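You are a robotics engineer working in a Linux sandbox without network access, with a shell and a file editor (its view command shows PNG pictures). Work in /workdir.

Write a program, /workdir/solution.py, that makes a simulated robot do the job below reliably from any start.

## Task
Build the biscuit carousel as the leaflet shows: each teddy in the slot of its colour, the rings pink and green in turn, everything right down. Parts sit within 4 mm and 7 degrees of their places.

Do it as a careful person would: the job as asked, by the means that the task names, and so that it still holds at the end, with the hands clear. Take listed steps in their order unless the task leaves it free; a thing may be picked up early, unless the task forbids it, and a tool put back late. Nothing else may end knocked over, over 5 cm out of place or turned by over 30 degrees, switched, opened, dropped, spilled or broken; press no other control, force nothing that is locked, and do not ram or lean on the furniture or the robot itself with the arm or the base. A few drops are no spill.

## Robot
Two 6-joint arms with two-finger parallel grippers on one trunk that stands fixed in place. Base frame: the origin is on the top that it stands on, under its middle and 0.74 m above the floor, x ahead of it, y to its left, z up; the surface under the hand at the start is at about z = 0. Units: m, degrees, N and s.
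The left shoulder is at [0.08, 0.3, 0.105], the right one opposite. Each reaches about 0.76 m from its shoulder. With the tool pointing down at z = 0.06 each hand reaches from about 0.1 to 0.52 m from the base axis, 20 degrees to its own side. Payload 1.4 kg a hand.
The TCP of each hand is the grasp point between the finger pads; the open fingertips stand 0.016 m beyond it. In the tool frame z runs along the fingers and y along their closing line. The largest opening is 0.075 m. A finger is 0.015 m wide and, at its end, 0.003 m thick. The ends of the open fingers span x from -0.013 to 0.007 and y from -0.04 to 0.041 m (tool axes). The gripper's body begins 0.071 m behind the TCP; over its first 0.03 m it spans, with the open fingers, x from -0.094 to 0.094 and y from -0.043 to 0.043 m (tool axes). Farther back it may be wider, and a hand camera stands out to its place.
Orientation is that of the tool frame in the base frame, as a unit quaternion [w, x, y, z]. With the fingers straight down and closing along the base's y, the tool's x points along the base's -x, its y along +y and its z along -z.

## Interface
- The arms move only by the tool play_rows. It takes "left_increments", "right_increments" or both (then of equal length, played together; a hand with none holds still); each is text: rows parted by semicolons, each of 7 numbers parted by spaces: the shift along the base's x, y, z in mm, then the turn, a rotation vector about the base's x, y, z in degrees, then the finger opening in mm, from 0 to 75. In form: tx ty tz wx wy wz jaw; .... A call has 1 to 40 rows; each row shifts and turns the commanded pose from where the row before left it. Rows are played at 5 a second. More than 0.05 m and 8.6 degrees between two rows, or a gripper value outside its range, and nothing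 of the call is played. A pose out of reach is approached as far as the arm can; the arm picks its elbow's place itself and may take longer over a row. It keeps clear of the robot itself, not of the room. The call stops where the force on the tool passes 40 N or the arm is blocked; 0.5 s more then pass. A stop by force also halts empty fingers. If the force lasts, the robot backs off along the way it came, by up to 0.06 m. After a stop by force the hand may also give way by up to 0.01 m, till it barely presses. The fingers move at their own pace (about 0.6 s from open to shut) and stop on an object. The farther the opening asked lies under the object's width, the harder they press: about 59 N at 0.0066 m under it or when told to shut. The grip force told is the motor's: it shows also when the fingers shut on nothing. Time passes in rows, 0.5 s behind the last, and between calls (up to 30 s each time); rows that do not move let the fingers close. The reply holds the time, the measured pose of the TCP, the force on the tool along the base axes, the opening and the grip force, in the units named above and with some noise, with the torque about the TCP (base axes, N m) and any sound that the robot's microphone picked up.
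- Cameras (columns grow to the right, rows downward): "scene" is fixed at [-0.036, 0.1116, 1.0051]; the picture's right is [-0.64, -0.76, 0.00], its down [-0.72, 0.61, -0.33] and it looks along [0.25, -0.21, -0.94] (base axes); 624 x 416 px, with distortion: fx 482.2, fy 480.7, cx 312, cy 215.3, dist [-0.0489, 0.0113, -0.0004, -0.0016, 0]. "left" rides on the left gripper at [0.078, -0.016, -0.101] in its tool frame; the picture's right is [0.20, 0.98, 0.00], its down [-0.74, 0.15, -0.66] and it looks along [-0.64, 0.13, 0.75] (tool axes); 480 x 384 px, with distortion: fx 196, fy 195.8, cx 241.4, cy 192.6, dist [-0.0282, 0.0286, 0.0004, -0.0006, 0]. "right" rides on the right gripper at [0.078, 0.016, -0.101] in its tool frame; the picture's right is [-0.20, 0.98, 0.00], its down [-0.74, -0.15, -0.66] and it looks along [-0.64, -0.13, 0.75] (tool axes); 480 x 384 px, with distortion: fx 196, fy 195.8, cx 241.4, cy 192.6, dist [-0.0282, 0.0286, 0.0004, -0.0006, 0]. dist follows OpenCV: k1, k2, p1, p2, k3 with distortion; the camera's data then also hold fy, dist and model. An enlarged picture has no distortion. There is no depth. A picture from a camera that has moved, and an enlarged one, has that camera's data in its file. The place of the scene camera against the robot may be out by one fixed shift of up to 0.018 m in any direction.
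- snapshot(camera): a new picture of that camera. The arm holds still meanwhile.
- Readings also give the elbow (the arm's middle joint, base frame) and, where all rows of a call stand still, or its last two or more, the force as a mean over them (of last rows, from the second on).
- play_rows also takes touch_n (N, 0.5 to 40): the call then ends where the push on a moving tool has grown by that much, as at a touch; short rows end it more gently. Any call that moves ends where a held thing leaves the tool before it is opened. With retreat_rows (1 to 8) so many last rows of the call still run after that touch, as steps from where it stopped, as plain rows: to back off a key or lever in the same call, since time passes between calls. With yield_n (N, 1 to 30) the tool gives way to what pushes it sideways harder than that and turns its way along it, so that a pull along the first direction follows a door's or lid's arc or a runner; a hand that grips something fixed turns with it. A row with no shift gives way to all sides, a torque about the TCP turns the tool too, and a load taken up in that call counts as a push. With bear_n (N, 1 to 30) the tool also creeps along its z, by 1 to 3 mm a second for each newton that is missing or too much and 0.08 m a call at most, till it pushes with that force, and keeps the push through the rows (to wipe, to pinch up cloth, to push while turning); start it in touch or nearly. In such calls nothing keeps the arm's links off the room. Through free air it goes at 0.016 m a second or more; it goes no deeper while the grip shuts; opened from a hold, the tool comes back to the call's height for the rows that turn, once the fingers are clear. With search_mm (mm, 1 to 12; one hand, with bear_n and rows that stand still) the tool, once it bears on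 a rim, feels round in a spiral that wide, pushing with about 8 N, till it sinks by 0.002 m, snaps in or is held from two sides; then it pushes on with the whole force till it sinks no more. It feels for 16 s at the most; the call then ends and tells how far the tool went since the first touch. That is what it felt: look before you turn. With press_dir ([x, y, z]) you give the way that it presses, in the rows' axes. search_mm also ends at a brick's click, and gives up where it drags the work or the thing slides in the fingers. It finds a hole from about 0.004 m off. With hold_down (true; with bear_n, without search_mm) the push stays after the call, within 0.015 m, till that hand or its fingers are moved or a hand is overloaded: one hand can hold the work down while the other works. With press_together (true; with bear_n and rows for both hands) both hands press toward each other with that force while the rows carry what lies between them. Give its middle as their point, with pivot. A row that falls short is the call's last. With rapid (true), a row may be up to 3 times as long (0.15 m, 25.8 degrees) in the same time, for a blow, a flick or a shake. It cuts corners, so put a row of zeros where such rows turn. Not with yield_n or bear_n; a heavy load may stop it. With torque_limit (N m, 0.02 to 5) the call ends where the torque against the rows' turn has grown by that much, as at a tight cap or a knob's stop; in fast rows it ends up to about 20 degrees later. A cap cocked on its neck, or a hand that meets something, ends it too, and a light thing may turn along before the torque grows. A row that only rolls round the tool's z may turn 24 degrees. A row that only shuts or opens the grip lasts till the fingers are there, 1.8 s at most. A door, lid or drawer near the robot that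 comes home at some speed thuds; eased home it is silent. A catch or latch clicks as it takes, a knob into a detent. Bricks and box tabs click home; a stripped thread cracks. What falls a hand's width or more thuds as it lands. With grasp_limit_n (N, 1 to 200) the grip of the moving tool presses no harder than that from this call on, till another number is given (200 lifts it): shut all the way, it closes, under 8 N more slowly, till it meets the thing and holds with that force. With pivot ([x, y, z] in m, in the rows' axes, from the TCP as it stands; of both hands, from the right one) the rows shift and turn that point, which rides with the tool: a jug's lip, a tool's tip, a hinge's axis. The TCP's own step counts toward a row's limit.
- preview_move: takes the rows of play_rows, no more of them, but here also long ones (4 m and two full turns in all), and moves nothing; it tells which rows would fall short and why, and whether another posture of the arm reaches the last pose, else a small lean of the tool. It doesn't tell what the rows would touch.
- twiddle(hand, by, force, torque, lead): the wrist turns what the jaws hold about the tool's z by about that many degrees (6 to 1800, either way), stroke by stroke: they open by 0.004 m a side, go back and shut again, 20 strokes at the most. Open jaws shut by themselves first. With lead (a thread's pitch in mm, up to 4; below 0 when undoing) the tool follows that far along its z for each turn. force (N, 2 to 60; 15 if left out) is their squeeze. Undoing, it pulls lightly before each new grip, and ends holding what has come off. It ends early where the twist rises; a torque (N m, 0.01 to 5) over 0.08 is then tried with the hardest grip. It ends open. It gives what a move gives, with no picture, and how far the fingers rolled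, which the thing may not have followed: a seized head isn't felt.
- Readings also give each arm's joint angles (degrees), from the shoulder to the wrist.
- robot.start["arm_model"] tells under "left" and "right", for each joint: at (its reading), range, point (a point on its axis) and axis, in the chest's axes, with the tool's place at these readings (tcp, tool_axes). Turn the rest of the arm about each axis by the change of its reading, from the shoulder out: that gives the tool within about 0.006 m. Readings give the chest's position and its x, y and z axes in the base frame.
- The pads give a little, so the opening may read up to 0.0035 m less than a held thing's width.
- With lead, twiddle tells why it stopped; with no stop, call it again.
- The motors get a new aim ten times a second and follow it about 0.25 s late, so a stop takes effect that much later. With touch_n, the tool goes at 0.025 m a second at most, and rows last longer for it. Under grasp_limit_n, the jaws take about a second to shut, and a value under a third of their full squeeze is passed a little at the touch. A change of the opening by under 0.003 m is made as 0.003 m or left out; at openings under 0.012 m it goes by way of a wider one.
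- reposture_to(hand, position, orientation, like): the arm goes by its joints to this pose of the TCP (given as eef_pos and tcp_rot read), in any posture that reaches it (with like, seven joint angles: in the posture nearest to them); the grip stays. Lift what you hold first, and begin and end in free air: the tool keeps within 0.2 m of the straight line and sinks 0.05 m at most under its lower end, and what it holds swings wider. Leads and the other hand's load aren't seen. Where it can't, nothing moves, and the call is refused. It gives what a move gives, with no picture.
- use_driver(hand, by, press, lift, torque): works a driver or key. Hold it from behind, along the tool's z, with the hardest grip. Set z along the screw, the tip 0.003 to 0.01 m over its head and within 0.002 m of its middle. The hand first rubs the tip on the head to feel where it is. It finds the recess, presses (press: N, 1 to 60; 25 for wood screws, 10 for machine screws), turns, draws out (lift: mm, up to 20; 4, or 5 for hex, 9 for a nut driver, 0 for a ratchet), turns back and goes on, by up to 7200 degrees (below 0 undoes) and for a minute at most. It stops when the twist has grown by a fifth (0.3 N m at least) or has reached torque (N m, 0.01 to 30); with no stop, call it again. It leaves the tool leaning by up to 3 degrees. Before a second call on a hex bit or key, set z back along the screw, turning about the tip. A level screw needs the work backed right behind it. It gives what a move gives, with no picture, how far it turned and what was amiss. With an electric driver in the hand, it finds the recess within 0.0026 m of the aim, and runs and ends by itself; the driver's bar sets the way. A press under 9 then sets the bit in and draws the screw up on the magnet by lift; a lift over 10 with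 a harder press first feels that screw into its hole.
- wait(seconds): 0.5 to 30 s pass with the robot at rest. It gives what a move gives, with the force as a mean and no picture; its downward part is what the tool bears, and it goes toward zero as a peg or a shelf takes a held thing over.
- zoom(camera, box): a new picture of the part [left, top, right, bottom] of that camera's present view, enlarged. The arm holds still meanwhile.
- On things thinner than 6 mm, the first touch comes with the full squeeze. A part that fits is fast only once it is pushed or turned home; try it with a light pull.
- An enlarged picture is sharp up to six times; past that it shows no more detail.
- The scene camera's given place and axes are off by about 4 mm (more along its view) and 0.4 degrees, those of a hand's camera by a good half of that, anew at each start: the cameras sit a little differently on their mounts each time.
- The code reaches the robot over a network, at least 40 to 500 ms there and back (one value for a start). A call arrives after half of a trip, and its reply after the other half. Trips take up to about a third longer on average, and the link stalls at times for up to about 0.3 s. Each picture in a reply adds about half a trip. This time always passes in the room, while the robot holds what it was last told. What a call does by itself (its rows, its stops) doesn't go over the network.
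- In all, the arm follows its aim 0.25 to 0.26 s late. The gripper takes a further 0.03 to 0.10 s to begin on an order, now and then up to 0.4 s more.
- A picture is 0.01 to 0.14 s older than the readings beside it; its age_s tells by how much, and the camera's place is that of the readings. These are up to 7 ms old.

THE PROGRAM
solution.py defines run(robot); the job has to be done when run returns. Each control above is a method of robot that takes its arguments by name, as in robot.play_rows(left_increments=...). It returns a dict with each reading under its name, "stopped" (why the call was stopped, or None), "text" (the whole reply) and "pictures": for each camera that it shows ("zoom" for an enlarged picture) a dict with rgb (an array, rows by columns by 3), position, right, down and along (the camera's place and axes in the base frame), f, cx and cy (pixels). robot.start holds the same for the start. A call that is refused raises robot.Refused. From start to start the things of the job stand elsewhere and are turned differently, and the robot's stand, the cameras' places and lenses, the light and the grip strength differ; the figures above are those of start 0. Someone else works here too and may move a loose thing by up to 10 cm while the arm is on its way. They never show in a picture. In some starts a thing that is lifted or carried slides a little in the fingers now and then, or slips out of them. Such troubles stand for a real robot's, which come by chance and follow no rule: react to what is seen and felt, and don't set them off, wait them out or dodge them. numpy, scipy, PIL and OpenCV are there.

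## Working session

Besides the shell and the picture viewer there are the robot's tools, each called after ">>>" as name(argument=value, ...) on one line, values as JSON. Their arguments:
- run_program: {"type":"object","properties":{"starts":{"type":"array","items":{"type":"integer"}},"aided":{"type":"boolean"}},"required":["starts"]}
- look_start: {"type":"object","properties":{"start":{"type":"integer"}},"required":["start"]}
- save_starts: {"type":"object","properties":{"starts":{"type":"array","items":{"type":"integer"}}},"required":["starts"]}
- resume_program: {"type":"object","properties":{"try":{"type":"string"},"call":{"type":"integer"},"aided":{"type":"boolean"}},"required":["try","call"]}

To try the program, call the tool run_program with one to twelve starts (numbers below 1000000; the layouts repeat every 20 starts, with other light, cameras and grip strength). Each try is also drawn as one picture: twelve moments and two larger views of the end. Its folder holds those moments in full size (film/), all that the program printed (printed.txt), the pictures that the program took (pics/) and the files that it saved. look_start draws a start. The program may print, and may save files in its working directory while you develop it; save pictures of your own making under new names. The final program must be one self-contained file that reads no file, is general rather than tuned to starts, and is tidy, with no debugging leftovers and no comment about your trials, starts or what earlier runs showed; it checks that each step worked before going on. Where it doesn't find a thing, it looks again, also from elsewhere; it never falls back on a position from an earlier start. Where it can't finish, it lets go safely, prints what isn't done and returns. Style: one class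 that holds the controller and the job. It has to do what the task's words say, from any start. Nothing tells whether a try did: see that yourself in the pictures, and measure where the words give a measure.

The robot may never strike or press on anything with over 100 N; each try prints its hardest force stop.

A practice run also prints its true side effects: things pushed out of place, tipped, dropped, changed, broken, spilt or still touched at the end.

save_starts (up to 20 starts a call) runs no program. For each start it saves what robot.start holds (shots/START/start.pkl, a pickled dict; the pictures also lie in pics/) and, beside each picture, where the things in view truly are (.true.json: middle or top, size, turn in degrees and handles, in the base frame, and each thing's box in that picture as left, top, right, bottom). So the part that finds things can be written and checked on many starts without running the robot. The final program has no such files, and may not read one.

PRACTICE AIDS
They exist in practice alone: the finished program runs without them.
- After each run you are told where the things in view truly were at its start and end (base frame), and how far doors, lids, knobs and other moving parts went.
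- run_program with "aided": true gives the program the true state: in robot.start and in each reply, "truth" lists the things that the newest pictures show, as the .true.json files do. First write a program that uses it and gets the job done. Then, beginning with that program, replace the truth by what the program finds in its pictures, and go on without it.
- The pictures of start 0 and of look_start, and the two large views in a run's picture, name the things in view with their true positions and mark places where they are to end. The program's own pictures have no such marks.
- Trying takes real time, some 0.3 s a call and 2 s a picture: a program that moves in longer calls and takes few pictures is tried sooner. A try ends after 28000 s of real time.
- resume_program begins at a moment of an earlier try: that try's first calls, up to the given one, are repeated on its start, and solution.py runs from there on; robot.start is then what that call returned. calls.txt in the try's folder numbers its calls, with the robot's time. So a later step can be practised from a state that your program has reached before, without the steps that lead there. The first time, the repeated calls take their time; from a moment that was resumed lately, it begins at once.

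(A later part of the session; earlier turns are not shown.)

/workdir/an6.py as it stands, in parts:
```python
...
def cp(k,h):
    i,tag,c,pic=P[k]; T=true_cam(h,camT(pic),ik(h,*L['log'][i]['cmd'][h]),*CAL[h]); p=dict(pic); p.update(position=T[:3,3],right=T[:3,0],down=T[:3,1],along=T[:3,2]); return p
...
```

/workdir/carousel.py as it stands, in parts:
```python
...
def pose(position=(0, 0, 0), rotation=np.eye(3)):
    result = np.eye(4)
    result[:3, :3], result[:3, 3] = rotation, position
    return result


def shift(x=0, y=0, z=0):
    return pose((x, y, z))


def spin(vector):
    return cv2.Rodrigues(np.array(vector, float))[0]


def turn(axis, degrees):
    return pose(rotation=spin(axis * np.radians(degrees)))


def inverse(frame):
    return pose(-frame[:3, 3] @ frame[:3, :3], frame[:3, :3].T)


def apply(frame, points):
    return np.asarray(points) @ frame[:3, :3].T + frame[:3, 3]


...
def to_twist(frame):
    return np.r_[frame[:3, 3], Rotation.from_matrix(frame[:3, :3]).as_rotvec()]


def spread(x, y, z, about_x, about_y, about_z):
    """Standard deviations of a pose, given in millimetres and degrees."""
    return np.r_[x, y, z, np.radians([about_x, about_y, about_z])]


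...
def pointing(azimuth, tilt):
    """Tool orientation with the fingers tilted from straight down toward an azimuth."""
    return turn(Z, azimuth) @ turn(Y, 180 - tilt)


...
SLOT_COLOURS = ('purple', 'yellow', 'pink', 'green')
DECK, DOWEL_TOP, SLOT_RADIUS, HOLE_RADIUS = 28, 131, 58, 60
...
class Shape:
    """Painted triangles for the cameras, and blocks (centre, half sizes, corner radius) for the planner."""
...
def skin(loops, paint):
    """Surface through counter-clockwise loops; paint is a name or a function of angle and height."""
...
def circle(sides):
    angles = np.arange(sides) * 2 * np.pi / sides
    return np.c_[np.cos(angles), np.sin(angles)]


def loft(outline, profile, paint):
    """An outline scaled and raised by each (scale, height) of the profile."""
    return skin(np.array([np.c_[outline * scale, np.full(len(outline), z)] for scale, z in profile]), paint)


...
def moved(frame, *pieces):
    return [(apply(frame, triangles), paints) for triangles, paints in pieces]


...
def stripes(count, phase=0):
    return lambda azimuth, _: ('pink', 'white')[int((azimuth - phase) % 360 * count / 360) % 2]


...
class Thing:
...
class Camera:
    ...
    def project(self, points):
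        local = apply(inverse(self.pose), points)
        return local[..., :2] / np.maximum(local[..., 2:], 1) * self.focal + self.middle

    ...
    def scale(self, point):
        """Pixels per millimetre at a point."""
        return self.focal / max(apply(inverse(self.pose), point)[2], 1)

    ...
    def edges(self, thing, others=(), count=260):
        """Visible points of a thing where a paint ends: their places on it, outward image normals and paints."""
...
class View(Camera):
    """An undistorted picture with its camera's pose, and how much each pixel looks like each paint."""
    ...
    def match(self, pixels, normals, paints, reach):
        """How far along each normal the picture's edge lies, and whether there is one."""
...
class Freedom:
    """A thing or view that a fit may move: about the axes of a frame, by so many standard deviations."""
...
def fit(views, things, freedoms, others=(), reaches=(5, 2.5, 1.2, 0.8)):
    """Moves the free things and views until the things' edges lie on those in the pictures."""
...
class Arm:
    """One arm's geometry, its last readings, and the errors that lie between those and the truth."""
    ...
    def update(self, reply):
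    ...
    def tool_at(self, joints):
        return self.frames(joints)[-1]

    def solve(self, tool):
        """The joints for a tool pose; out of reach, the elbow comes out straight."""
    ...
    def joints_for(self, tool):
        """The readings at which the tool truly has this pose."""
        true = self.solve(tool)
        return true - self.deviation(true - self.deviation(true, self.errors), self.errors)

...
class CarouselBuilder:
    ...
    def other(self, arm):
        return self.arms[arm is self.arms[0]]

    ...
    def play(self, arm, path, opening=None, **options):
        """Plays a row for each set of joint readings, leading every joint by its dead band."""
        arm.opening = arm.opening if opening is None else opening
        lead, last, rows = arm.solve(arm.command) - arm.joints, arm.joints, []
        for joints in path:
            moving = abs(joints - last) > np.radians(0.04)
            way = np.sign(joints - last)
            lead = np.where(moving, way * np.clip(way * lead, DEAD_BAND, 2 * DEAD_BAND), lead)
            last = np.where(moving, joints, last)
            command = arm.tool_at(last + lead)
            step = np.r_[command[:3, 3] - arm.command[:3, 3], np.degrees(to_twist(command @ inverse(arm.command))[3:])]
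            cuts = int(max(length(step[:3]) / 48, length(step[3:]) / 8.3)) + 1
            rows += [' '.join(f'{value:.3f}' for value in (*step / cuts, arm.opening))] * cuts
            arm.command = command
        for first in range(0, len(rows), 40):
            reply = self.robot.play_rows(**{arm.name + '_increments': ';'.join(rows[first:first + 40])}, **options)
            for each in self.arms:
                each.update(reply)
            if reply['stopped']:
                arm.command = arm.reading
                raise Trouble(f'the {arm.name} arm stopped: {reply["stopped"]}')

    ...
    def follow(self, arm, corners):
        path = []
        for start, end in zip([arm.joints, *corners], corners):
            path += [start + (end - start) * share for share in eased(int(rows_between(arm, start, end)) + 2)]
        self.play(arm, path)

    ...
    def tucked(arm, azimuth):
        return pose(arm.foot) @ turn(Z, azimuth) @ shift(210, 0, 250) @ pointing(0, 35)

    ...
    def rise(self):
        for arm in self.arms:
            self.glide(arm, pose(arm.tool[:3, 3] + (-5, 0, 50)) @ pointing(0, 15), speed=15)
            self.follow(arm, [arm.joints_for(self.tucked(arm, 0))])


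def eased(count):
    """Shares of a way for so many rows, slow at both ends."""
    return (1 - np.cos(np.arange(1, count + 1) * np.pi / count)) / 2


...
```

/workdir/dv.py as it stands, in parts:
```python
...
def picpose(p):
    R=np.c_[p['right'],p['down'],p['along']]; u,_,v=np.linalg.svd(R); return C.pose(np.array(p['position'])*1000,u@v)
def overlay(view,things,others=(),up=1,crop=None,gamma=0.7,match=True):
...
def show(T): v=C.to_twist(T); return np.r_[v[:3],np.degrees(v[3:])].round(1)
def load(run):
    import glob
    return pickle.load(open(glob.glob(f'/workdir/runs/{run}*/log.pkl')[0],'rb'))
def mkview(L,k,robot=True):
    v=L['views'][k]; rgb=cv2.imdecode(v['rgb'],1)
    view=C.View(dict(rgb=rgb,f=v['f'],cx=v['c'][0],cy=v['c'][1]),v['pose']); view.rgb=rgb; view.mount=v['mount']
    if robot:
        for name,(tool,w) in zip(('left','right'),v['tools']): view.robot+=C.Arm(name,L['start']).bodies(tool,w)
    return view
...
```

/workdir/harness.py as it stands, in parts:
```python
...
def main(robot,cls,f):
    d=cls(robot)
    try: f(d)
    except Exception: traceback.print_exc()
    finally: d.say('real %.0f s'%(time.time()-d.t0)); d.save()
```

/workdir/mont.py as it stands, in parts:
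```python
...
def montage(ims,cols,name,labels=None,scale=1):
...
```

View /workdir/v/m.png

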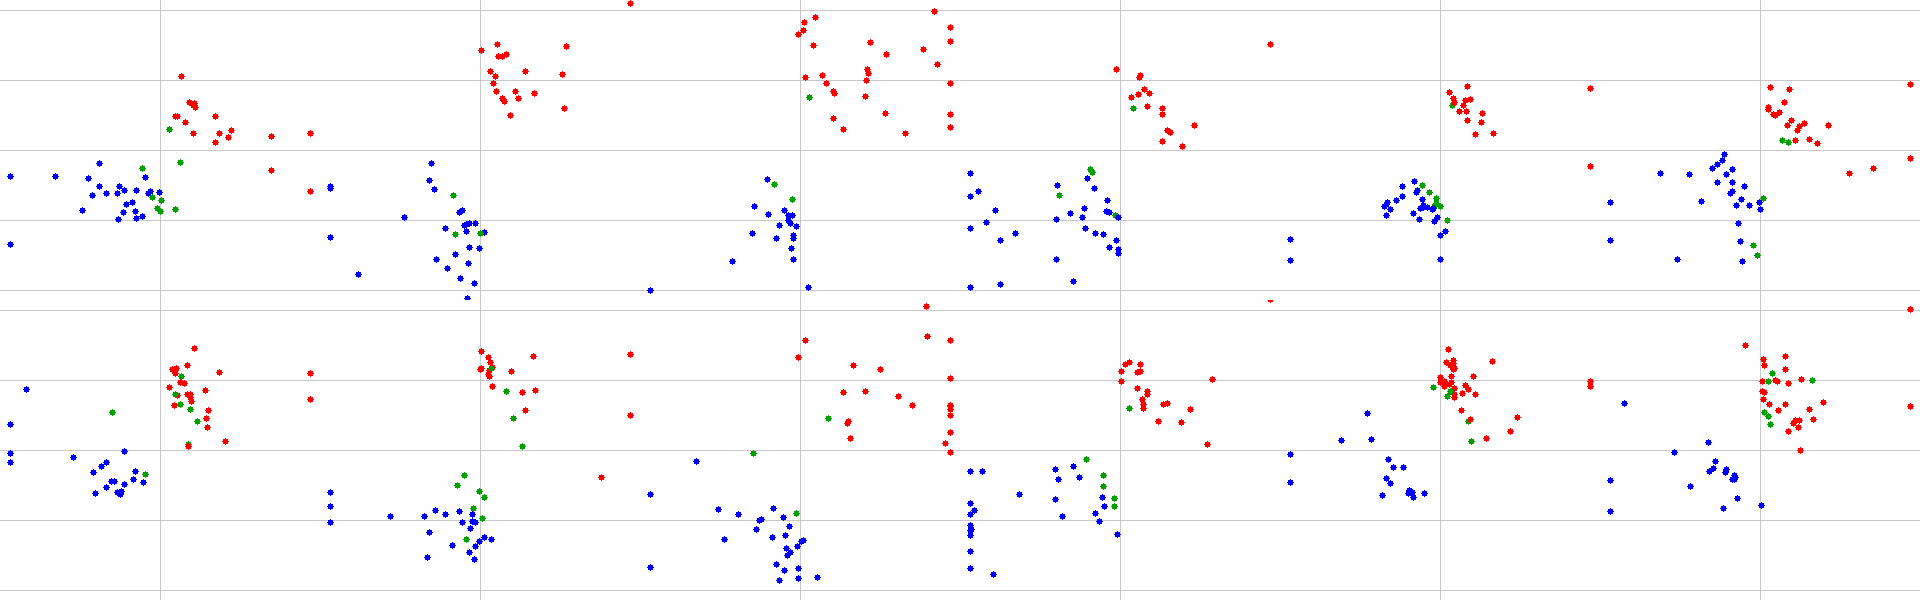

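```bash
cd /workdir && cat > solution.py <<'E'
import sys; sys.path.insert(0,'/workdir')
from harness import *
from carousel import *
def cmd(d,a,Q):
    rows=[]
    for q in Q:
        c=a.tool_at(q); step=np.r_[c[:3,3]-a.command[:3,3],np.degrees(to_twist(c@inverse(a.command))[3:])]; a.command=c
        rows.append(' '.join('%.3f'%v for v in (*step,75)))
    a.update(d.robot.play_rows(**{a.name+'_increments':';'.join(rows)}))
B=np.radians([0.32,0.55,0.55,0.4,0.33,0.28])
def go(d):
    d.rise(); rng=np.random.default_rng(1); a=d.arms[0]
    d.follow(d.other(a),[d.other(a).joints_for(d.tucked(d.other(a),-30))])
    q0=a.solve(pose((340,50,200))@pointing(-40,35)); d.follow(a,[q0]); D=np.degrees
    for s in (1,-1):
        for L in (0.5,1.0,1.5):
            q=a.joints.copy(); cmd(d,a,[q]); q=a.joints.copy(); out=[]
            for k in range(4): cmd(d,a,[q+s*L*B]); out.append(D(a.joints-q)*s)
            print('hold',s,L,*[o.round(2) for o in out])
    def direct(q,t): 
        w=np.sign(t-q); return [q+(t-q)*e+w*B for e in eased(3)]
    def relax(q,t): return direct(q,t)+[t]
    def degauss(q,t):
        w=np.sign(t-q); return [q+(t-q)*e+w*B for e in eased(2)]+[t+w*B*k for k in (-1.5,1.5,-1.3,1.3,-1.1,1.1,-.9,.9,-.7,.7,-.4,0)]
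    def slowgauss(q,t):
        w=np.sign(t-q); return [q+(t-q)*e+w*B for e in eased(2)]+[t+w*B*k for k in np.repeat((1.3,-1.15,1.0,-.85,.7,-.55,0),2)]
    def slow(q,t):
        w=np.sign(t-q); return [q+(t-q)*e+w*B*min(1,k/3) for k,e in enumerate(eased(10))]+[t]
    for f in (direct,relax,degauss,slowgauss,slow):
        E=[];P=[]
        for k in range(14):
            t=q0+np.radians(rng.normal(0,0.6,6)); q=a.joints.copy(); cmd(d,a,f(q,t)); E.append(D(a.joints-t)*np.sign(t-q)); P.append(a.tool_at(a.joints)[:3,3]-a.tool_at(t)[:3,3])
        print(f.__name__,'mean',np.mean(E,0).round(2),'sd',np.std(E,0).round(2),'xyz rms',np.sqrt(np.mean(np.square(P),0)).round(2))
def run(robot): main(robot,Dev,go)
E
```

```text
(no output)
```

>>> run_program(starts=[4])

```text
start 4: the program ran to its end; ended at 233 s after 106 calls; force stops 0; side effects: none; picture: runs/011_start4/film.png
truly, at the start (base frame, m): carousel base middle [0.364, -0.054, 0.065], turned -89.0 degrees; carousel teddy middle [0.401, 0.175, 0.042], turned -90.0 degrees; striped sugar pole middle [0.466, 0.301, 0.067], turned -90.0 degrees; meringue middle [0.267, -0.217, 0.017], turned -87.0 degrees; carousel teddy middle [0.401, 0.295, 0.042], turned -90.0 degrees; striped sugar pole middle [0.466, 0.253, 0.067], turned -90.0 degrees; meringue middle [0.27, -0.267, 0.017], turned -87.0 degrees; carousel teddy middle [0.401, 0.115, 0.042], turned -90.0 degrees; striped sugar pole middle [0.466, 0.205, 0.067], turned -90.0 degrees; meringue middle [0.272, -0.317, 0.017], turned -87.0 degrees; carousel teddy middle [0.401, 0.235, 0.042], turned -90.0 degrees; striped sugar pole middle [0.466, 0.157, 0.067], turned -90.0 degrees; meringue middle [0.275, -0.367, 0.017], turned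 -87.0 degrees; ring biscuit middle [0.315, 0.315, 0.016], turned 150.0 degrees; ring biscuit middle [0.331, 0.205, 0.016], turned -90.0 degrees; ring biscuit middle [0.331, 0.123, 0.016], turned -90.0 degrees
truly, at the end (base frame, m): carousel base middle [0.364, -0.054, 0.065], turned -89.0 degrees; carousel teddy middle [0.401, 0.175, 0.042], turned -90.0 degrees; striped sugar pole middle [0.466, 0.301, 0.067], turned -90.0 degrees; meringue middle [0.267, -0.217, 0.017], turned -87.0 degrees; carousel teddy middle [0.401, 0.295, 0.042], turned -90.0 degrees; striped sugar pole middle [0.466, 0.253, 0.067], turned -90.0 degrees; meringue middle [0.27, -0.267, 0.017], turned -87.0 degrees; carousel teddy middle [0.401, 0.115, 0.042], turned -90.0 degrees; striped sugar pole middle [0.466, 0.205, 0.067], turned -90.0 degrees; meringue middle [0.272, -0.317, 0.017], turned -87.0 degrees; carousel teddy middle [0.401, 0.235, 0.042], turned -90.0 degrees; striped sugar pole middle [0.466, 0.157, 0.067], turned -90.0 degrees; meringue middle [0.275, -0.367, 0.017], turned -87.0 degrees; ring biscuit middle [0.315, 0.315, 0.016], turned 150.0 degrees; ring biscuit middle [0.331, 0.205, 0.016], turned -90.0 degrees; ring biscuit middle [0.331, 0.123, 0.016], turned -90.0 degrees
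hold 1 0.5 [0.09 0.03 0.02 0.05 0.09 0.06] [0.04 0.04 0.01 0.07 0.1  0.12] [0.05 0.03 0.02 0.06 0.1  0.13] [0.04 0.   0.07 0.04 0.1  0.12]
hold 1 1.0 [ 0.05  0.24 -0.08  0.21  0.04 -0.01] [ 0.09  0.25 -0.07  0.19  0.06  0.03] [ 0.09  0.25 -0.07  0.19  0.06  0.03] [ 0.1   0.23 -0.02  0.16  0.07  0.04]
hold 1 1.5 [0.21 0.08 0.63 0.2  0.11 0.2 ] [0.25 0.2  0.56 0.36 0.24 0.3 ] [0.25 0.2  0.58 0.34 0.24 0.3 ] [0.25 0.2  0.58 0.34 0.24 0.3 ]
hold -1 0.5 [ 0.09 -0.05  0.18 -0.21 -0.15 -0.09] [ 0.09 -0.06  0.21 -0.23 -0.15 -0.09] [ 0.08 -0.08  0.25 -0.26 -0.16 -0.1 ] [ 0.09 -0.09  0.27 -0.26 -0.15 -0.08]
hold -1 1.0 [ 0.03  0.09  0.1   0.08 -0.01 -0.01] [0.06 0.1  0.14 0.05 0.03 0.12] [0.07 0.08 0.18 0.03 0.04 0.13] [0.07 0.08 0.18 0.03 0.04 0.13]
hold -1 1.5 [ 0.28  0.16  0.08 -0.01  0.19  0.06] [ 0.29  0.14  0.09 -0.01  0.2   0.07] [ 0.26  0.27 -0.04  0.14  0.12  0.06] [ 0.27  0.25 -0.    0.12  0.13  0.07]
direct mean [ 0.11 -0.01 -0.01 -0.16 -0.02  0.1 ] sd [0.15 0.23 0.32 0.32 0.25 0.1 ] xyz rms [0.87 0.71 1.45]
relax mean [-0.06 -0.1  -0.11 -0.05 -0.17 -0.09] sd [0.18 0.13 0.22 0.17 0.2  0.14] xyz rms [1.31 0.66 1.76]
degauss mean [ 0.01 -0.07 -0.07 -0.07 -0.01 -0.01] sd [0.11 0.12 0.12 0.27 0.18 0.11] xyz rms [1.27 0.35 0.71]
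slowgauss mean [ 0.02  0.05 -0.03 -0.18 -0.09  0.02] sd [0.13 0.13 0.12 0.33 0.18 0.16] xyz rms [1.78 0.55 1.1 ]
slow mean [-0.01  0.    0.13  0.04 -0.16  0.03] sd [0.12 0.18 0.17 0.34 0.2  0.15] xyz rms [1.78 0.74 1.22]
[106 t233] real 176 s
```

```bash
cd /workdir && cat > t6.py <<'E'
from dv import *
from carousel import *
import sys
L=load(sys.argv[1]); name='left'
a=Arm(name,L['start']); T=a.reading.copy(); data=[]
for l in L['log']:
    if l['name']!='play_rows' or name+'_increments' not in l['kw']: continue
    for row in l['kw'][name+'_increments'].split(';'):
        v=np.array(row.split(),float); T[:3,3]+=v[:3]; T[:3,:3]=spin(np.radians(v[3:6]))@T[:3,:3]
    a.update(l['r']); ja=np.array(l['r'][name+'_joint angles'])[[0,1,3,4,5,6]]*[-1,1,1,1,-1,-1]+[0,0,0,0,90,0]
    data.append((np.degrees(a.solve(T)),np.degrees(a.joints),ja,l['r']['time_s'],l['r']['left_force']))
c0=data[3][0]
for c,q,ja,t,F in data[2:34]: print(t,(c-c0).round(2),(q-c0).round(2),(ja-q).round(1),F)
E
python3 t6.py 011
```

```text
14.6 [-0.22  0.95 -0.8  -0.53 -0.3   0.06] [ 0.  0.  0. -0.  0.  0.] [-0.   0.   0.  -0.  -0.1  0.1] [-2.5, 2.3, -2.3]
15.6 [0. 0. 0. 0. 0. 0.] [-0.08  0.24 -0.21  0.14 -0.12 -0.08] [ 0.1 -0.   0.  -0.1  0.1  0.1] [1.2, -0.5, 0.1]
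16.6 [0.08 0.52 0.07 0.34 0.05 0.06] [ 0.01  0.28 -0.19  0.19 -0.02 -0.02] [ 0.1 -0.   0.  -0.   0.  -0. ] [1.3, 0.3, 1.1]
17.6 [0.08 0.52 0.07 0.34 0.05 0.06] [-0.04  0.28 -0.2   0.2  -0.02  0.04] [ 0.  -0.1  0.  -0.   0.  -0.1] [1.2, -0.5, 0.1]
18.5 [0.08 0.52 0.07 0.34 0.05 0.06] [-0.02  0.27 -0.18  0.2  -0.01  0.05] [ 0.  -0.   0.  -0.   0.  -0.1] [1.5, -0.2, 0.0]
19.5 [0.08 0.52 0.07 0.34 0.05 0.06] [-0.04  0.25 -0.14  0.18 -0.02  0.04] [ 0.  -0.   0.1 -0.   0.  -0.1] [1.7, 0.1, 0.6]
20.5 [-0.04  0.25 -0.14  0.18 -0.02  0.04] [-0.05  0.24 -0.15  0.2  -0.02  0.03] [ 0.  -0.  -0.  -0.  -0.1 -0.1] [-0.4, 1.2, -0.1]
21.5 [0.27 0.79 0.4  0.6  0.31 0.31] [ 0.01  0.48 -0.23  0.41  0.02  0.02] [-0.  -0.   0.2 -0.1 -0.1 -0.1] [0.8, -0.8, 1.8]
22.5 [0.27 0.79 0.4  0.6  0.31 0.31] [ 0.04  0.49 -0.22  0.39  0.04  0.06] [-0.  -0.1  0.1 -0.1 -0.  -0.1] [-0.2, 0.2, 0.1]
23.4 [0.27 0.79 0.4  0.6  0.31 0.31] [ 0.04  0.49 -0.22  0.39  0.04  0.06] [-0.  -0.1  0.1 -0.1 -0.  -0.1] [-0.6, -0.1, -0.2]
24.4 [0.27 0.79 0.4  0.6  0.31 0.31] [ 0.06  0.47 -0.17  0.37  0.04  0.07] [-0.1 -0.   0.1 -0.1 -0.  -0.1] [-0.9, 0.5, 0.7]
25.4 [ 0.06  0.47 -0.18  0.37  0.05  0.07] [-0.02  0.48 -0.25  0.44  0.    0.  ] [ 0.  -0.1  0.2 -0.2 -0.1 -0. ] [0.1, -1.4, 1.2]
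26.4 [0.46 1.31 0.57 1.04 0.5  0.42] [0.19 0.56 0.38 0.63 0.11 0.2 ] [ 0.  -0.  -0.   0.   0.1 -0. ] [-0.6, 1.0, -0.9]
27.3 [0.46 1.31 0.57 1.04 0.5  0.42] [0.23 0.69 0.3  0.8  0.24 0.31] [-0.  -0.1  0.  -0.1 -0.  -0.1] [-0.7, 0.1, 0.3]
28.3 [0.46 1.31 0.57 1.04 0.5  0.42] [0.23 0.68 0.33 0.77 0.24 0.31] [-0.  -0.   0.  -0.1 -0.  -0.1] [0.0, -0.6, 0.4]
29.3 [0.46 1.31 0.57 1.04 0.5  0.42] [0.23 0.68 0.33 0.77 0.24 0.31] [-0.  -0.   0.1 -0.1 -0.  -0.1] [-0.6, 0.4, 0.5]
30.2 [0.23 0.68 0.33 0.77 0.24 0.31] [ 0.09  0.59  0.4   0.72 -0.01  0.14] [ 0.   0.  -0.1  0.1  0.   0. ] [-0.2, -0.2, 1.1]
31.2 [-0.07  0.32  0.13  0.52 -0.17 -0.  ] [0.   0.64 0.23 0.93 0.15 0.22] [-0.  -0.   0.1 -0.2 -0.1 -0. ] [0.2, 0.6, -0.8]
32.2 [-0.07  0.32  0.13  0.52 -0.17 -0.  ] [0.   0.65 0.2  0.95 0.15 0.22] [-0.  -0.   0.1 -0.2 -0.1 -0. ] [0.1, 0.8, -0.7]
33.2 [-0.07  0.32  0.13  0.52 -0.17 -0.  ] [0.01 0.67 0.15 0.98 0.16 0.23] [-0.  -0.   0.2 -0.2 -0.1 -0.1] [-0.1, -0.2, -1.3]
34.1 [-0.07  0.32  0.13  0.52 -0.17 -0.  ] [-0.    0.68  0.14  0.98  0.15  0.22] [-0.  -0.   0.2 -0.2 -0.1 -0. ] [-0.8, 1.0, -1.6]
35.1 [-0.    0.68  0.14  0.98  0.15  0.22] [-0.05  0.67  0.17  0.96  0.12  0.18] [-0.1 -0.   0.2 -0.2 -0.1 -0. ] [0.2, 0.7, 0.0]
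36.1 [-0.37  0.13 -0.38  0.56 -0.21 -0.1 ] [-0.08  0.58  0.07  0.87  0.13  0.19] [-0.   0.1 -0.   0.  -0.  -0. ] [-0.3, 0.3, -1.2]
37.1 [-0.37  0.13 -0.38  0.56 -0.21 -0.1 ] [-0.11  0.58  0.03  0.9   0.09  0.06] [ 0.   0.1  0.  -0.   0.   0. ] [0.6, 0.0, -0.6]
38.1 [-0.37  0.13 -0.38  0.56 -0.21 -0.1 ] [-0.13  0.6  -0.01  0.93  0.08  0.05] [ 0.   0.   0.  -0.1  0.   0. ] [0.6, 0.6, 0.5]
39.0 [-0.37  0.13 -0.38  0.56 -0.21 -0.1 ] [-0.13  0.6  -0.01  0.93  0.08  0.05] [ 0.  -0.1  0.  -0.1  0.   0. ] [0.4, 0.0, -0.5]
40.0 [-0.12  0.6  -0.02  0.93  0.08  0.05] [-0.07  0.57  0.04  0.9   0.11  0.09] [-0. -0. -0. -0.  0. -0.] [0.9, 0.2, 0.7]
41.0 [-0.55 -0.26 -0.78  0.3  -0.39 -0.33] [-0.35  0.41 -0.03  0.92 -0.09  0.03] [-0.1  0.  -0.  -0.   0.  -0.1] [0.5, 2.1, -0.3]
42.0 [-0.55 -0.26 -0.78  0.3  -0.39 -0.33] [-0.36  0.43 -0.05  0.92 -0.09  0.02] [-0.  0. -0. -0.  0. -0.] [-0.4, 0.9, -2.5]
43.0 [-0.55 -0.26 -0.78  0.3  -0.39 -0.33] [-0.33  0.3   0.09  0.76 -0.01  0.03] [-0.1  0.1 -0.2  0.1 -0.1 -0.1] [0.3, 0.2, -1.0]
43.9 [-0.55 -0.26 -0.78  0.3  -0.39 -0.33] [-0.34  0.32  0.04  0.78 -0.02  0.02] [-0.1  0.1 -0.1  0.1 -0.1 -0. ] [0.8, 0.3, -1.4]
45.3 [ 0.53  1.51 -0.67 -1.27  0.99  0.91] [ 0.21  1.35 -0.15 -0.5   0.42  0.63] [-0.  -0.   0.1 -0.1 -0.  -0.1] [-2.2, 2.8, -2.3]
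```

```bash
cd /workdir && cat > t7.py <<'E'
from dv import *
from carousel import *
L=load('011')
for l in L['log'][6:22]: r=l['r']; print(r['right_eef_pos'],r['right_tcp_rot'],r['right_joint angles'],r['right_elbow'])
a=Arm('left',L['start']); E=[]
for l in L['log']:
    r=l['r']; a.update(r); ja=np.radians(np.array(r['left_joint angles'])[[0,1,3,4,5,6]]*[-1,1,1,1,-1,-1]+[0,0,0,0,90,0])
    T=a.tool_at(ja); E.append(np.r_[T[:3,3]-a.reading[:3,3],np.degrees(to_twist(T@inverse(a.reading))[3:])])
print(np.mean(E,0),np.std(E,0))
L=load('009'); M=np.array([np.r_[v['mount'][:3,3],np.degrees(to_twist(inverse(L['views'][1]['mount'])@v['mount'])[3:])] for v in L['views'] if v['arm']=='left']); print(M.std(0),M.mean(0))
E
python3 t7.py
```

```text
[0.2415, -0.4074, 0.252] [0.293, 0.252, 0.919, -0.081] [-30.6, -28.2, 0.0, 99.4, 73.4, 90.1, 0.0] [-0.0301, -0.247, 0.338]
[0.2415, -0.4074, 0.2521] [0.293, 0.252, 0.919, -0.081] [-30.6, -28.2, 0.0, 99.4, 73.4, 90.1, 0.0] [-0.0301, -0.247, 0.338]
[0.2418, -0.4074, 0.2518] [0.293, 0.252, 0.919, -0.081] [-30.6, -28.2, 0.0, 99.4, 73.4, 90.1, 0.0] [-0.0301, -0.247, 0.338]
[0.2418, -0.4074, 0.2518] [0.293, 0.252, 0.919, -0.081] [-30.6, -28.2, 0.0, 99.4, 73.4, 90.1, 0.0] [-0.0301, -0.247, 0.338]
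[0.2418, -0.4074, 0.2519] [0.293, 0.252, 0.919, -0.081] [-30.6, -28.2, 0.0, 99.4, 73.4, 90.1, 0.0] [-0.0301, -0.247, 0.338]
[0.2418, -0.4074, 0.2519] [0.293, 0.252, 0.919, -0.081] [-30.6, -28.2, 0.0, 99.4, 73.4, 90.1, 0.0] [-0.0301, -0.247, 0.338]
[0.2418, -0.4074, 0.2519] [0.293, 0.252, 0.919, -0.081] [-30.6, -28.2, 0.0, 99.4, 73.4, 90.1, 0.0] [-0.0301, -0.247, 0.338]
[0.2418, -0.4075, 0.252] [0.293, 0.252, 0.919, -0.081] [-30.6, -28.2, 0.0, 99.4, 73.4, 90.1, 0.0] [-0.0301, -0.247, 0.338]
[0.2418, -0.4075, 0.252] [0.293, 0.252, 0.919, -0.081] [-30.6, -28.2, 0.0, 99.4, 73.4, 90.1, 0.0] [-0.0301, -0.247, 0.338]
[0.2418, -0.4075, 0.252] [0.293, 0.252, 0.919, -0.081] [-30.6, -28.2, 0.0, 99.4, 73.4, 90.1, 0.0] [-0.0301, -0.247, 0.338]
[0.2418, -0.4075, 0.252] [0.293, 0.252, 0.919, -0.081] [-30.6, -28.2, 0.0, 99.4, 73.4, 90.1, 0.0] [-0.0301, -0.247, 0.338]
[0.2419, -0.4075, 0.2521] [0.293, 0.252, 0.919, -0.081] [-30.6, -28.2, 0.0, 99.4, 73.4, 90.1, 0.0] [-0.0301, -0.247, 0.338]
[0.2419, -0.4076, 0.2521] [0.293, 0.252, 0.919, -0.081] [-30.6, -28.2, 0.0, 99.4, 73.4, 90.1, 0.0] [-0.0301, -0.247, 0.338]
[0.2419, -0.4076, 0.2521] [0.293, 0.252, 0.919, -0.081] [-30.6, -28.2, 0.0, 99.4, 73.4, 90.1, 0.0] [-0.0301, -0.247, 0.338]
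[0.2419, -0.4076, 0.2521] [0.293, 0.252, 0.919, -0.081] [-30.6, -28.2, 0.0, 99.4, 73.4, 90.1, 0.0] [-0.0301, -0.247, 0.338]
[0.2419, -0.4076, 0.2522] [0.293, 0.252, 0.919, -0.081] [-30.6, -28.2, 0.0, 99.3, 73.4, 90.1, 0.0] [-0.0301, -0.247, 0.338]
[ 0.03 -0.   -0.06 -0.   -0.    0.02] [0.19 0.19 0.28 0.06 0.06 0.06]
[0.4  0.51 0.19 0.05 0.13 0.04] [  78.41  -16.51 -100.18   -0.01    0.02    0.01]
```

```bash
cd /workdir
cat > shp.py <<'E'
"""dev: optimise shape parameters on views"""
from dv import *
from carousel import *
def optimise(make,x0,steps,cases,rounds=5,sp=(5,5,5,3,3,3),camsp=(.7,.7,.7,.1,.1,.1),reach=1.2):
    """cases: list of (views, pose); make(x)->Shape"""
    x=np.array(x0,float); poses=[p for _,p in cases]
    def cost(x,keep=False,reaches=(reach,0.8)):
        sh=make(x); c=0
        for i,(vs,p0) in enumerate(cases):
            t=Thing('x','x',poses[i],sh); v0=[v.pose for v in vs]
            fit(vs,[t],[Freedom(t,pose(t.centre),spread(*sp))]+[Freedom(v,v.pose,spread(*camsp)) for v in vs[1:]],reaches=reaches)
            for v in vs:
                P,n,pa=v.edges(t,v.robot,count=500); sc=v.scale(t.centre); off,f=v.match(v.project(apply(t.pose,P)),n,pa,max(3,reach*sc)); e=off/np.hypot(0.4,0.2*sc)
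                c+=np.mean(np.log1p(e[f]**2))*0.7+0.3*np.mean(np.where(f,np.log1p(e**2),2.5))
            if keep: poses[i]=t.pose
            else:
                for v,p in zip(vs,v0): v.pose=p
        return c/sum(len(vs) for vs,_ in cases)
    cost(x,True,(5,2.5,1.2,0.8)); steps=np.array(steps,float)
    for r in range(rounds):
        for k in range(len(x)):
            d=np.eye(len(x))[k]*steps[k]; c=[cost(x+d*s) for s in (-1,0,1)]; den=c[0]-2*c[1]+c[2]
            x=x+d*(np.clip((c[0]-c[2])/(2*den),-1.5,1.5) if den>1e-4 else np.sign(c[0]-c[2])*(min(c[0],c[2])<c[1]))
        print(r,round(cost(x,True),3),x.round(2),flush=True)
        if r>=rounds-3: steps*=0.75
    return x,poses
E
cat > t8.py <<'E'
from shp import *
L=load('009')
def make(x):
    R,ch,side,dot,dr,slot,ow,ol,lw,cr,dw,tip=x
    pieces = [loft(circle(32), [(100, 0), (100, 5), (84, 5), (84, DECK - side), (0, DECK - side)], 'plain'),
              loft(circle(64), [(R, DECK - side),(R, DECK - ch), (R-ch, DECK), (0, DECK)], 'white'),
              loft(circle(12), [(dw, DECK), (dw, DOWEL_TOP - tip), (2, DOWEL_TOP), (0, DOWEL_TOP)], 'biscuit')]
    corners = np.repeat([(1, 1), (-1, 1), (-1, -1), (1, -1)], 4, 0) * (ow-cr, ol-cr)
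    arcs = circle(12)[[(3 * side + k) % 12 for side in range(4) for k in range(4)]]
    frame = np.array([np.c_[corners + radius * arcs + (slot, 0), np.zeros(16)] for radius in (cr+lw/2, cr-lw/2)])
    for k, colour in enumerate(SLOT_COLOURS):
        d = moved(shift(dot), loft(circle(16), [(dr, 0), (0, 0)], colour))
        pieces += moved(turn(Z, 90 * k) @ shift(z=DECK + 0.1), skin(frame, colour), *d)
    return Shape(pieces)
cases=[([mkview(L,k,False)],shift(365,-53)@turn(Z,1)) for k in (4,5,7,11,14,15)]
x,ps=optimise(lambda y:make(np.r_[y[:5],58,y[5:]]),[82.5,1,3,74.1,5.1,8.6,17.6,1.8,4,4,4],[.4,.4,.5,.2,.15,.15,.15,.2,.8,.15,1],cases,rounds=4)
sh=make(np.r_[x[:5],58,x[5:]])
montage([overlay(c[0][0],[Thing('x','x',p,sh)],up=1) for c,p in zip(cases,ps)],3,'m')
E
time python3 t8.py
```

```text
0 0.334 [82.65  1.11  2.79 74.03  5.25  8.53 17.57  2.1   3.99  3.78  3.42]
1 0.308 [82.73  1.53  2.65 73.98  5.23  8.51 17.53  2.11  3.9   3.84  4.09]
2 0.294 [82.84  1.43  2.49 74.    5.2   8.51 17.52  2.1   3.93  3.84  4.04]
3 0.276 [82.91  1.63  2.36 74.01  5.27  8.51 17.52  2.1   3.89  3.84  3.95]
real	0m19.341s
user	0m19.034s
sys	0m0.136s
```

View /workdir/v/m.png

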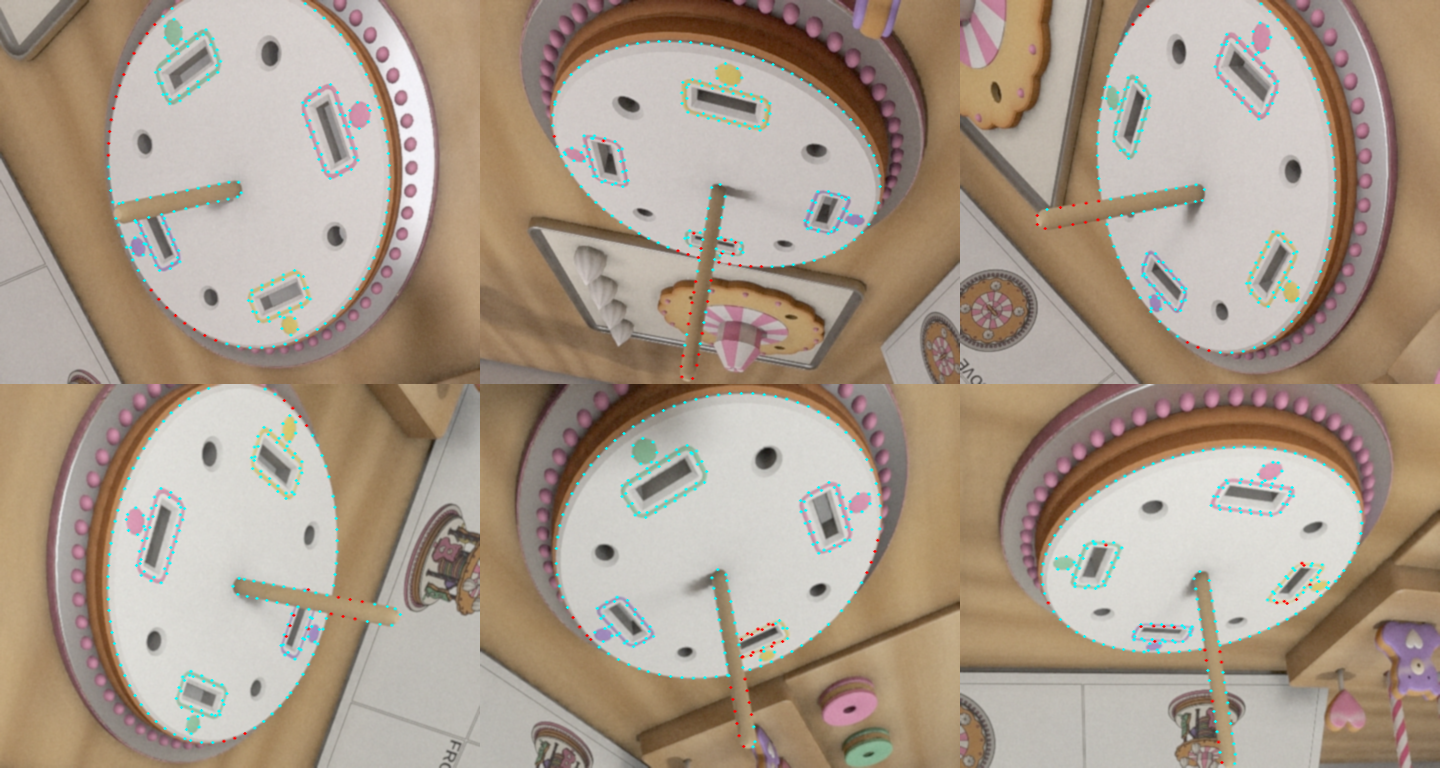

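```bash
cd /workdir && cat > t8.py <<'E'
from shp import *
import an6
def V(k,h):
    p=an6.cp(k,h); return View(p,picpose(p))
L=load('009'); ims=[]
def done(make,x,cases,ps,up=2,r=240):
    for c,p in zip(cases,ps):
        t=Thing('x','x',p,make(x)); print('   ',show(p))
        for v in c[0]: ims.append(overlay(v,[t],up=up,crop=(t.centre,r)))
def ring(x):
    hr,ch,b1,b2,br=x
    profile = [(hr, 0), (21.5-ch, 0), (21.5, ch), (21.5, b1),(br,b1),(br,16-b2), (21.5, 16-b2), (21.5, 16-ch), (21.5-ch, 16), (hr, 16),(hr, 16-b2), (hr, b1), (hr, 0)]
    return Shape([loft(circle(32), profile, lambda _, z: 'plain' if b1+1e-3 < z < 16-b2-1e-3 else 'green')])
cases=[([V(30,'left')],shift(332,207,8)),([mkview(L,16,False)],shift(332,206,8)),([mkview(L,23,False)],shift(332,206,8))]
x,ps=optimise(ring,[5.3,1.2,5,4.5,21.3],[.2,.3,.4,.3,.2],cases,rounds=5,sp=(5,5,5,.3,.3,1)); done(ring,x,cases[:1],ps)
def roof(x):
    plate,r0,amp,sk,skz,kr,k1,k2,top,tr,br,bs,k0=x
    angles = np.arange(120) * 2 * np.pi / 120
    scallops = circle(120) * (r0 + amp * abs(np.cos(10 * angles)))[:, None]
    pieces = [loft(scallops, [(0, 0), (1, 0), (1, plate), (0, plate)], 'biscuit'),
              loft(circle(48), [(sk, plate),(sk,plate+skz), (k0, k1)], stripes(16)),
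              loft(circle(24), [(k0, k1), (kr, k2), (tr, top), (4, top)], stripes(8))]
    bead = loft(circle(8), np.array([(.88, 0), (1, .5), (.72, 1.1), (0, 1.4)])*bs, 'pink')
    for k in range(16):
        if k % 4 != 2: pieces += moved(turn(Z, 22.5 * k) @ shift(br, 0, plate), bead)
    return Shape(pieces)
cases=[([V(39,'right'),V(40,'right')],shift(398.5,-287,5.8)@turn(Z,3.3)),([mkview(L,17,False),mkview(L,21,False)],shift(396,-285,4)@turn(Z,3.3))]
x,ps=optimise(roof,[8,75,3.5,45,0.5,21.5,15,32,52,7,73,2.5,21.5],[1,.6,.6,.4,.4,.5,1.5,1.5,1.5,1,.4,.3,.5],cases,rounds=8,reach=2); done(roof,x,cases,ps,1.3)
montage(ims,3,'m')
E
time python3 t8.py
```

```text
left [ 0.0786 -0.0166 -0.1    -0.5993 -0.4874  1.3036]
0.4917907895486588
right [ 0.0782  0.0164 -0.0996 -0.5154 -0.6317  1.6893]
0.47146679136648756
0 1.164 [ 5.36  0.9   5.6   4.2  21.41]
1 1.114 [ 5.45  0.45  5.43  3.9  21.11]
2 1.069 [ 5.49  0.51  5.12  3.56 21.31]
3 1.004 [ 5.64  0.34  5.04  3.49 21.39]
4 0.994 [ 5.47  0.17  4.95  3.32 21.39]
    [333.6 208.    5.3   0.1  -0.5  -0.4]
0 0.946 [ 9.5  75.31  2.6  44.45  0.9  22.   13.15 33.3  52.19  8.   72.4   2.23 21.  ]
1 0.88 [ 9.27 74.71  2.84 45.05  1.3  22.   13.43 33.28 52.16  8.58 73.    2.53 21.01]
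2 0.861 [ 9.3  75.61  2.24 45.07  1.4  21.97 13.55 33.55 51.97  8.87 72.75  2.45 20.26]
3 0.813 [ 9.4  75.75  2.04 45.01  1.49 22.03 13.67 33.56 51.75  8.85 72.56  2.45 21.01]
4 0.792 [ 9.3  76.07  1.98 44.98  1.38 21.82 13.68 33.77 51.65  8.73 72.85  2.47 20.89]
5 0.828 [ 9.35 76.57  2.58 44.89  1.45 21.71 13.69 34.18 51.6   8.44 72.25  2.45 20.14]
6 0.802 [ 9.33 77.25  1.9  44.61  1.54 21.58 13.78 34.29 51.6   9.56 72.41  2.47 20.7 ]
7 0.761 [ 9.55 76.91  1.95 44.87  1.44 21.44 13.98 34.09 51.45  9.09 72.45  2.45 20.91]
    [ 397.8 -287.2    4.9   -0.3    0.3    3.2]Traceback (most recent call last):
  File "/workdir/t8.py", line 28, in <module>
    x,ps=optimise(roof,[8,75,3.5,45,0.5,21.5,15,32,52,7,73,2.5,21.5],[1,.6,.6,.4,.4,.5,1.5,1.5,1.5,1,.4,.3,.5],cases,rounds=8,reach=2); done(roof,x,cases,ps,1.3)
                                                                                                                                        ~~~~^^^^^^^^^^^^^^^^^^^^^
  File "/workdir/t8.py", line 9, in done
    for v in c[0]: ims.append(overlay(v,[t],up=up,crop=(t.centre,r)))
                              ~~~~~~~^^^^^^^^^^^^^^^^^^^^^^^^^^^^^^^
  File "/workdir/dv.py", line 20, in overlay
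    im=cv2.copyMakeBorder(im,r,r,r,r,cv2.BORDER_CONSTANT); c=np.clip(c,0,view.size*up); im=im[c[1]:c[1]+2*r,c[0]:c[0]+2*r]
                                                                                           ~~^^^^^^^^^^^^^^^^^^^^^^^^^^^^^
TypeError: slice indices must be integers or None or have an __index__ method

real	0m41.477s
user	0m40.784s
sys	0m0.352s
```

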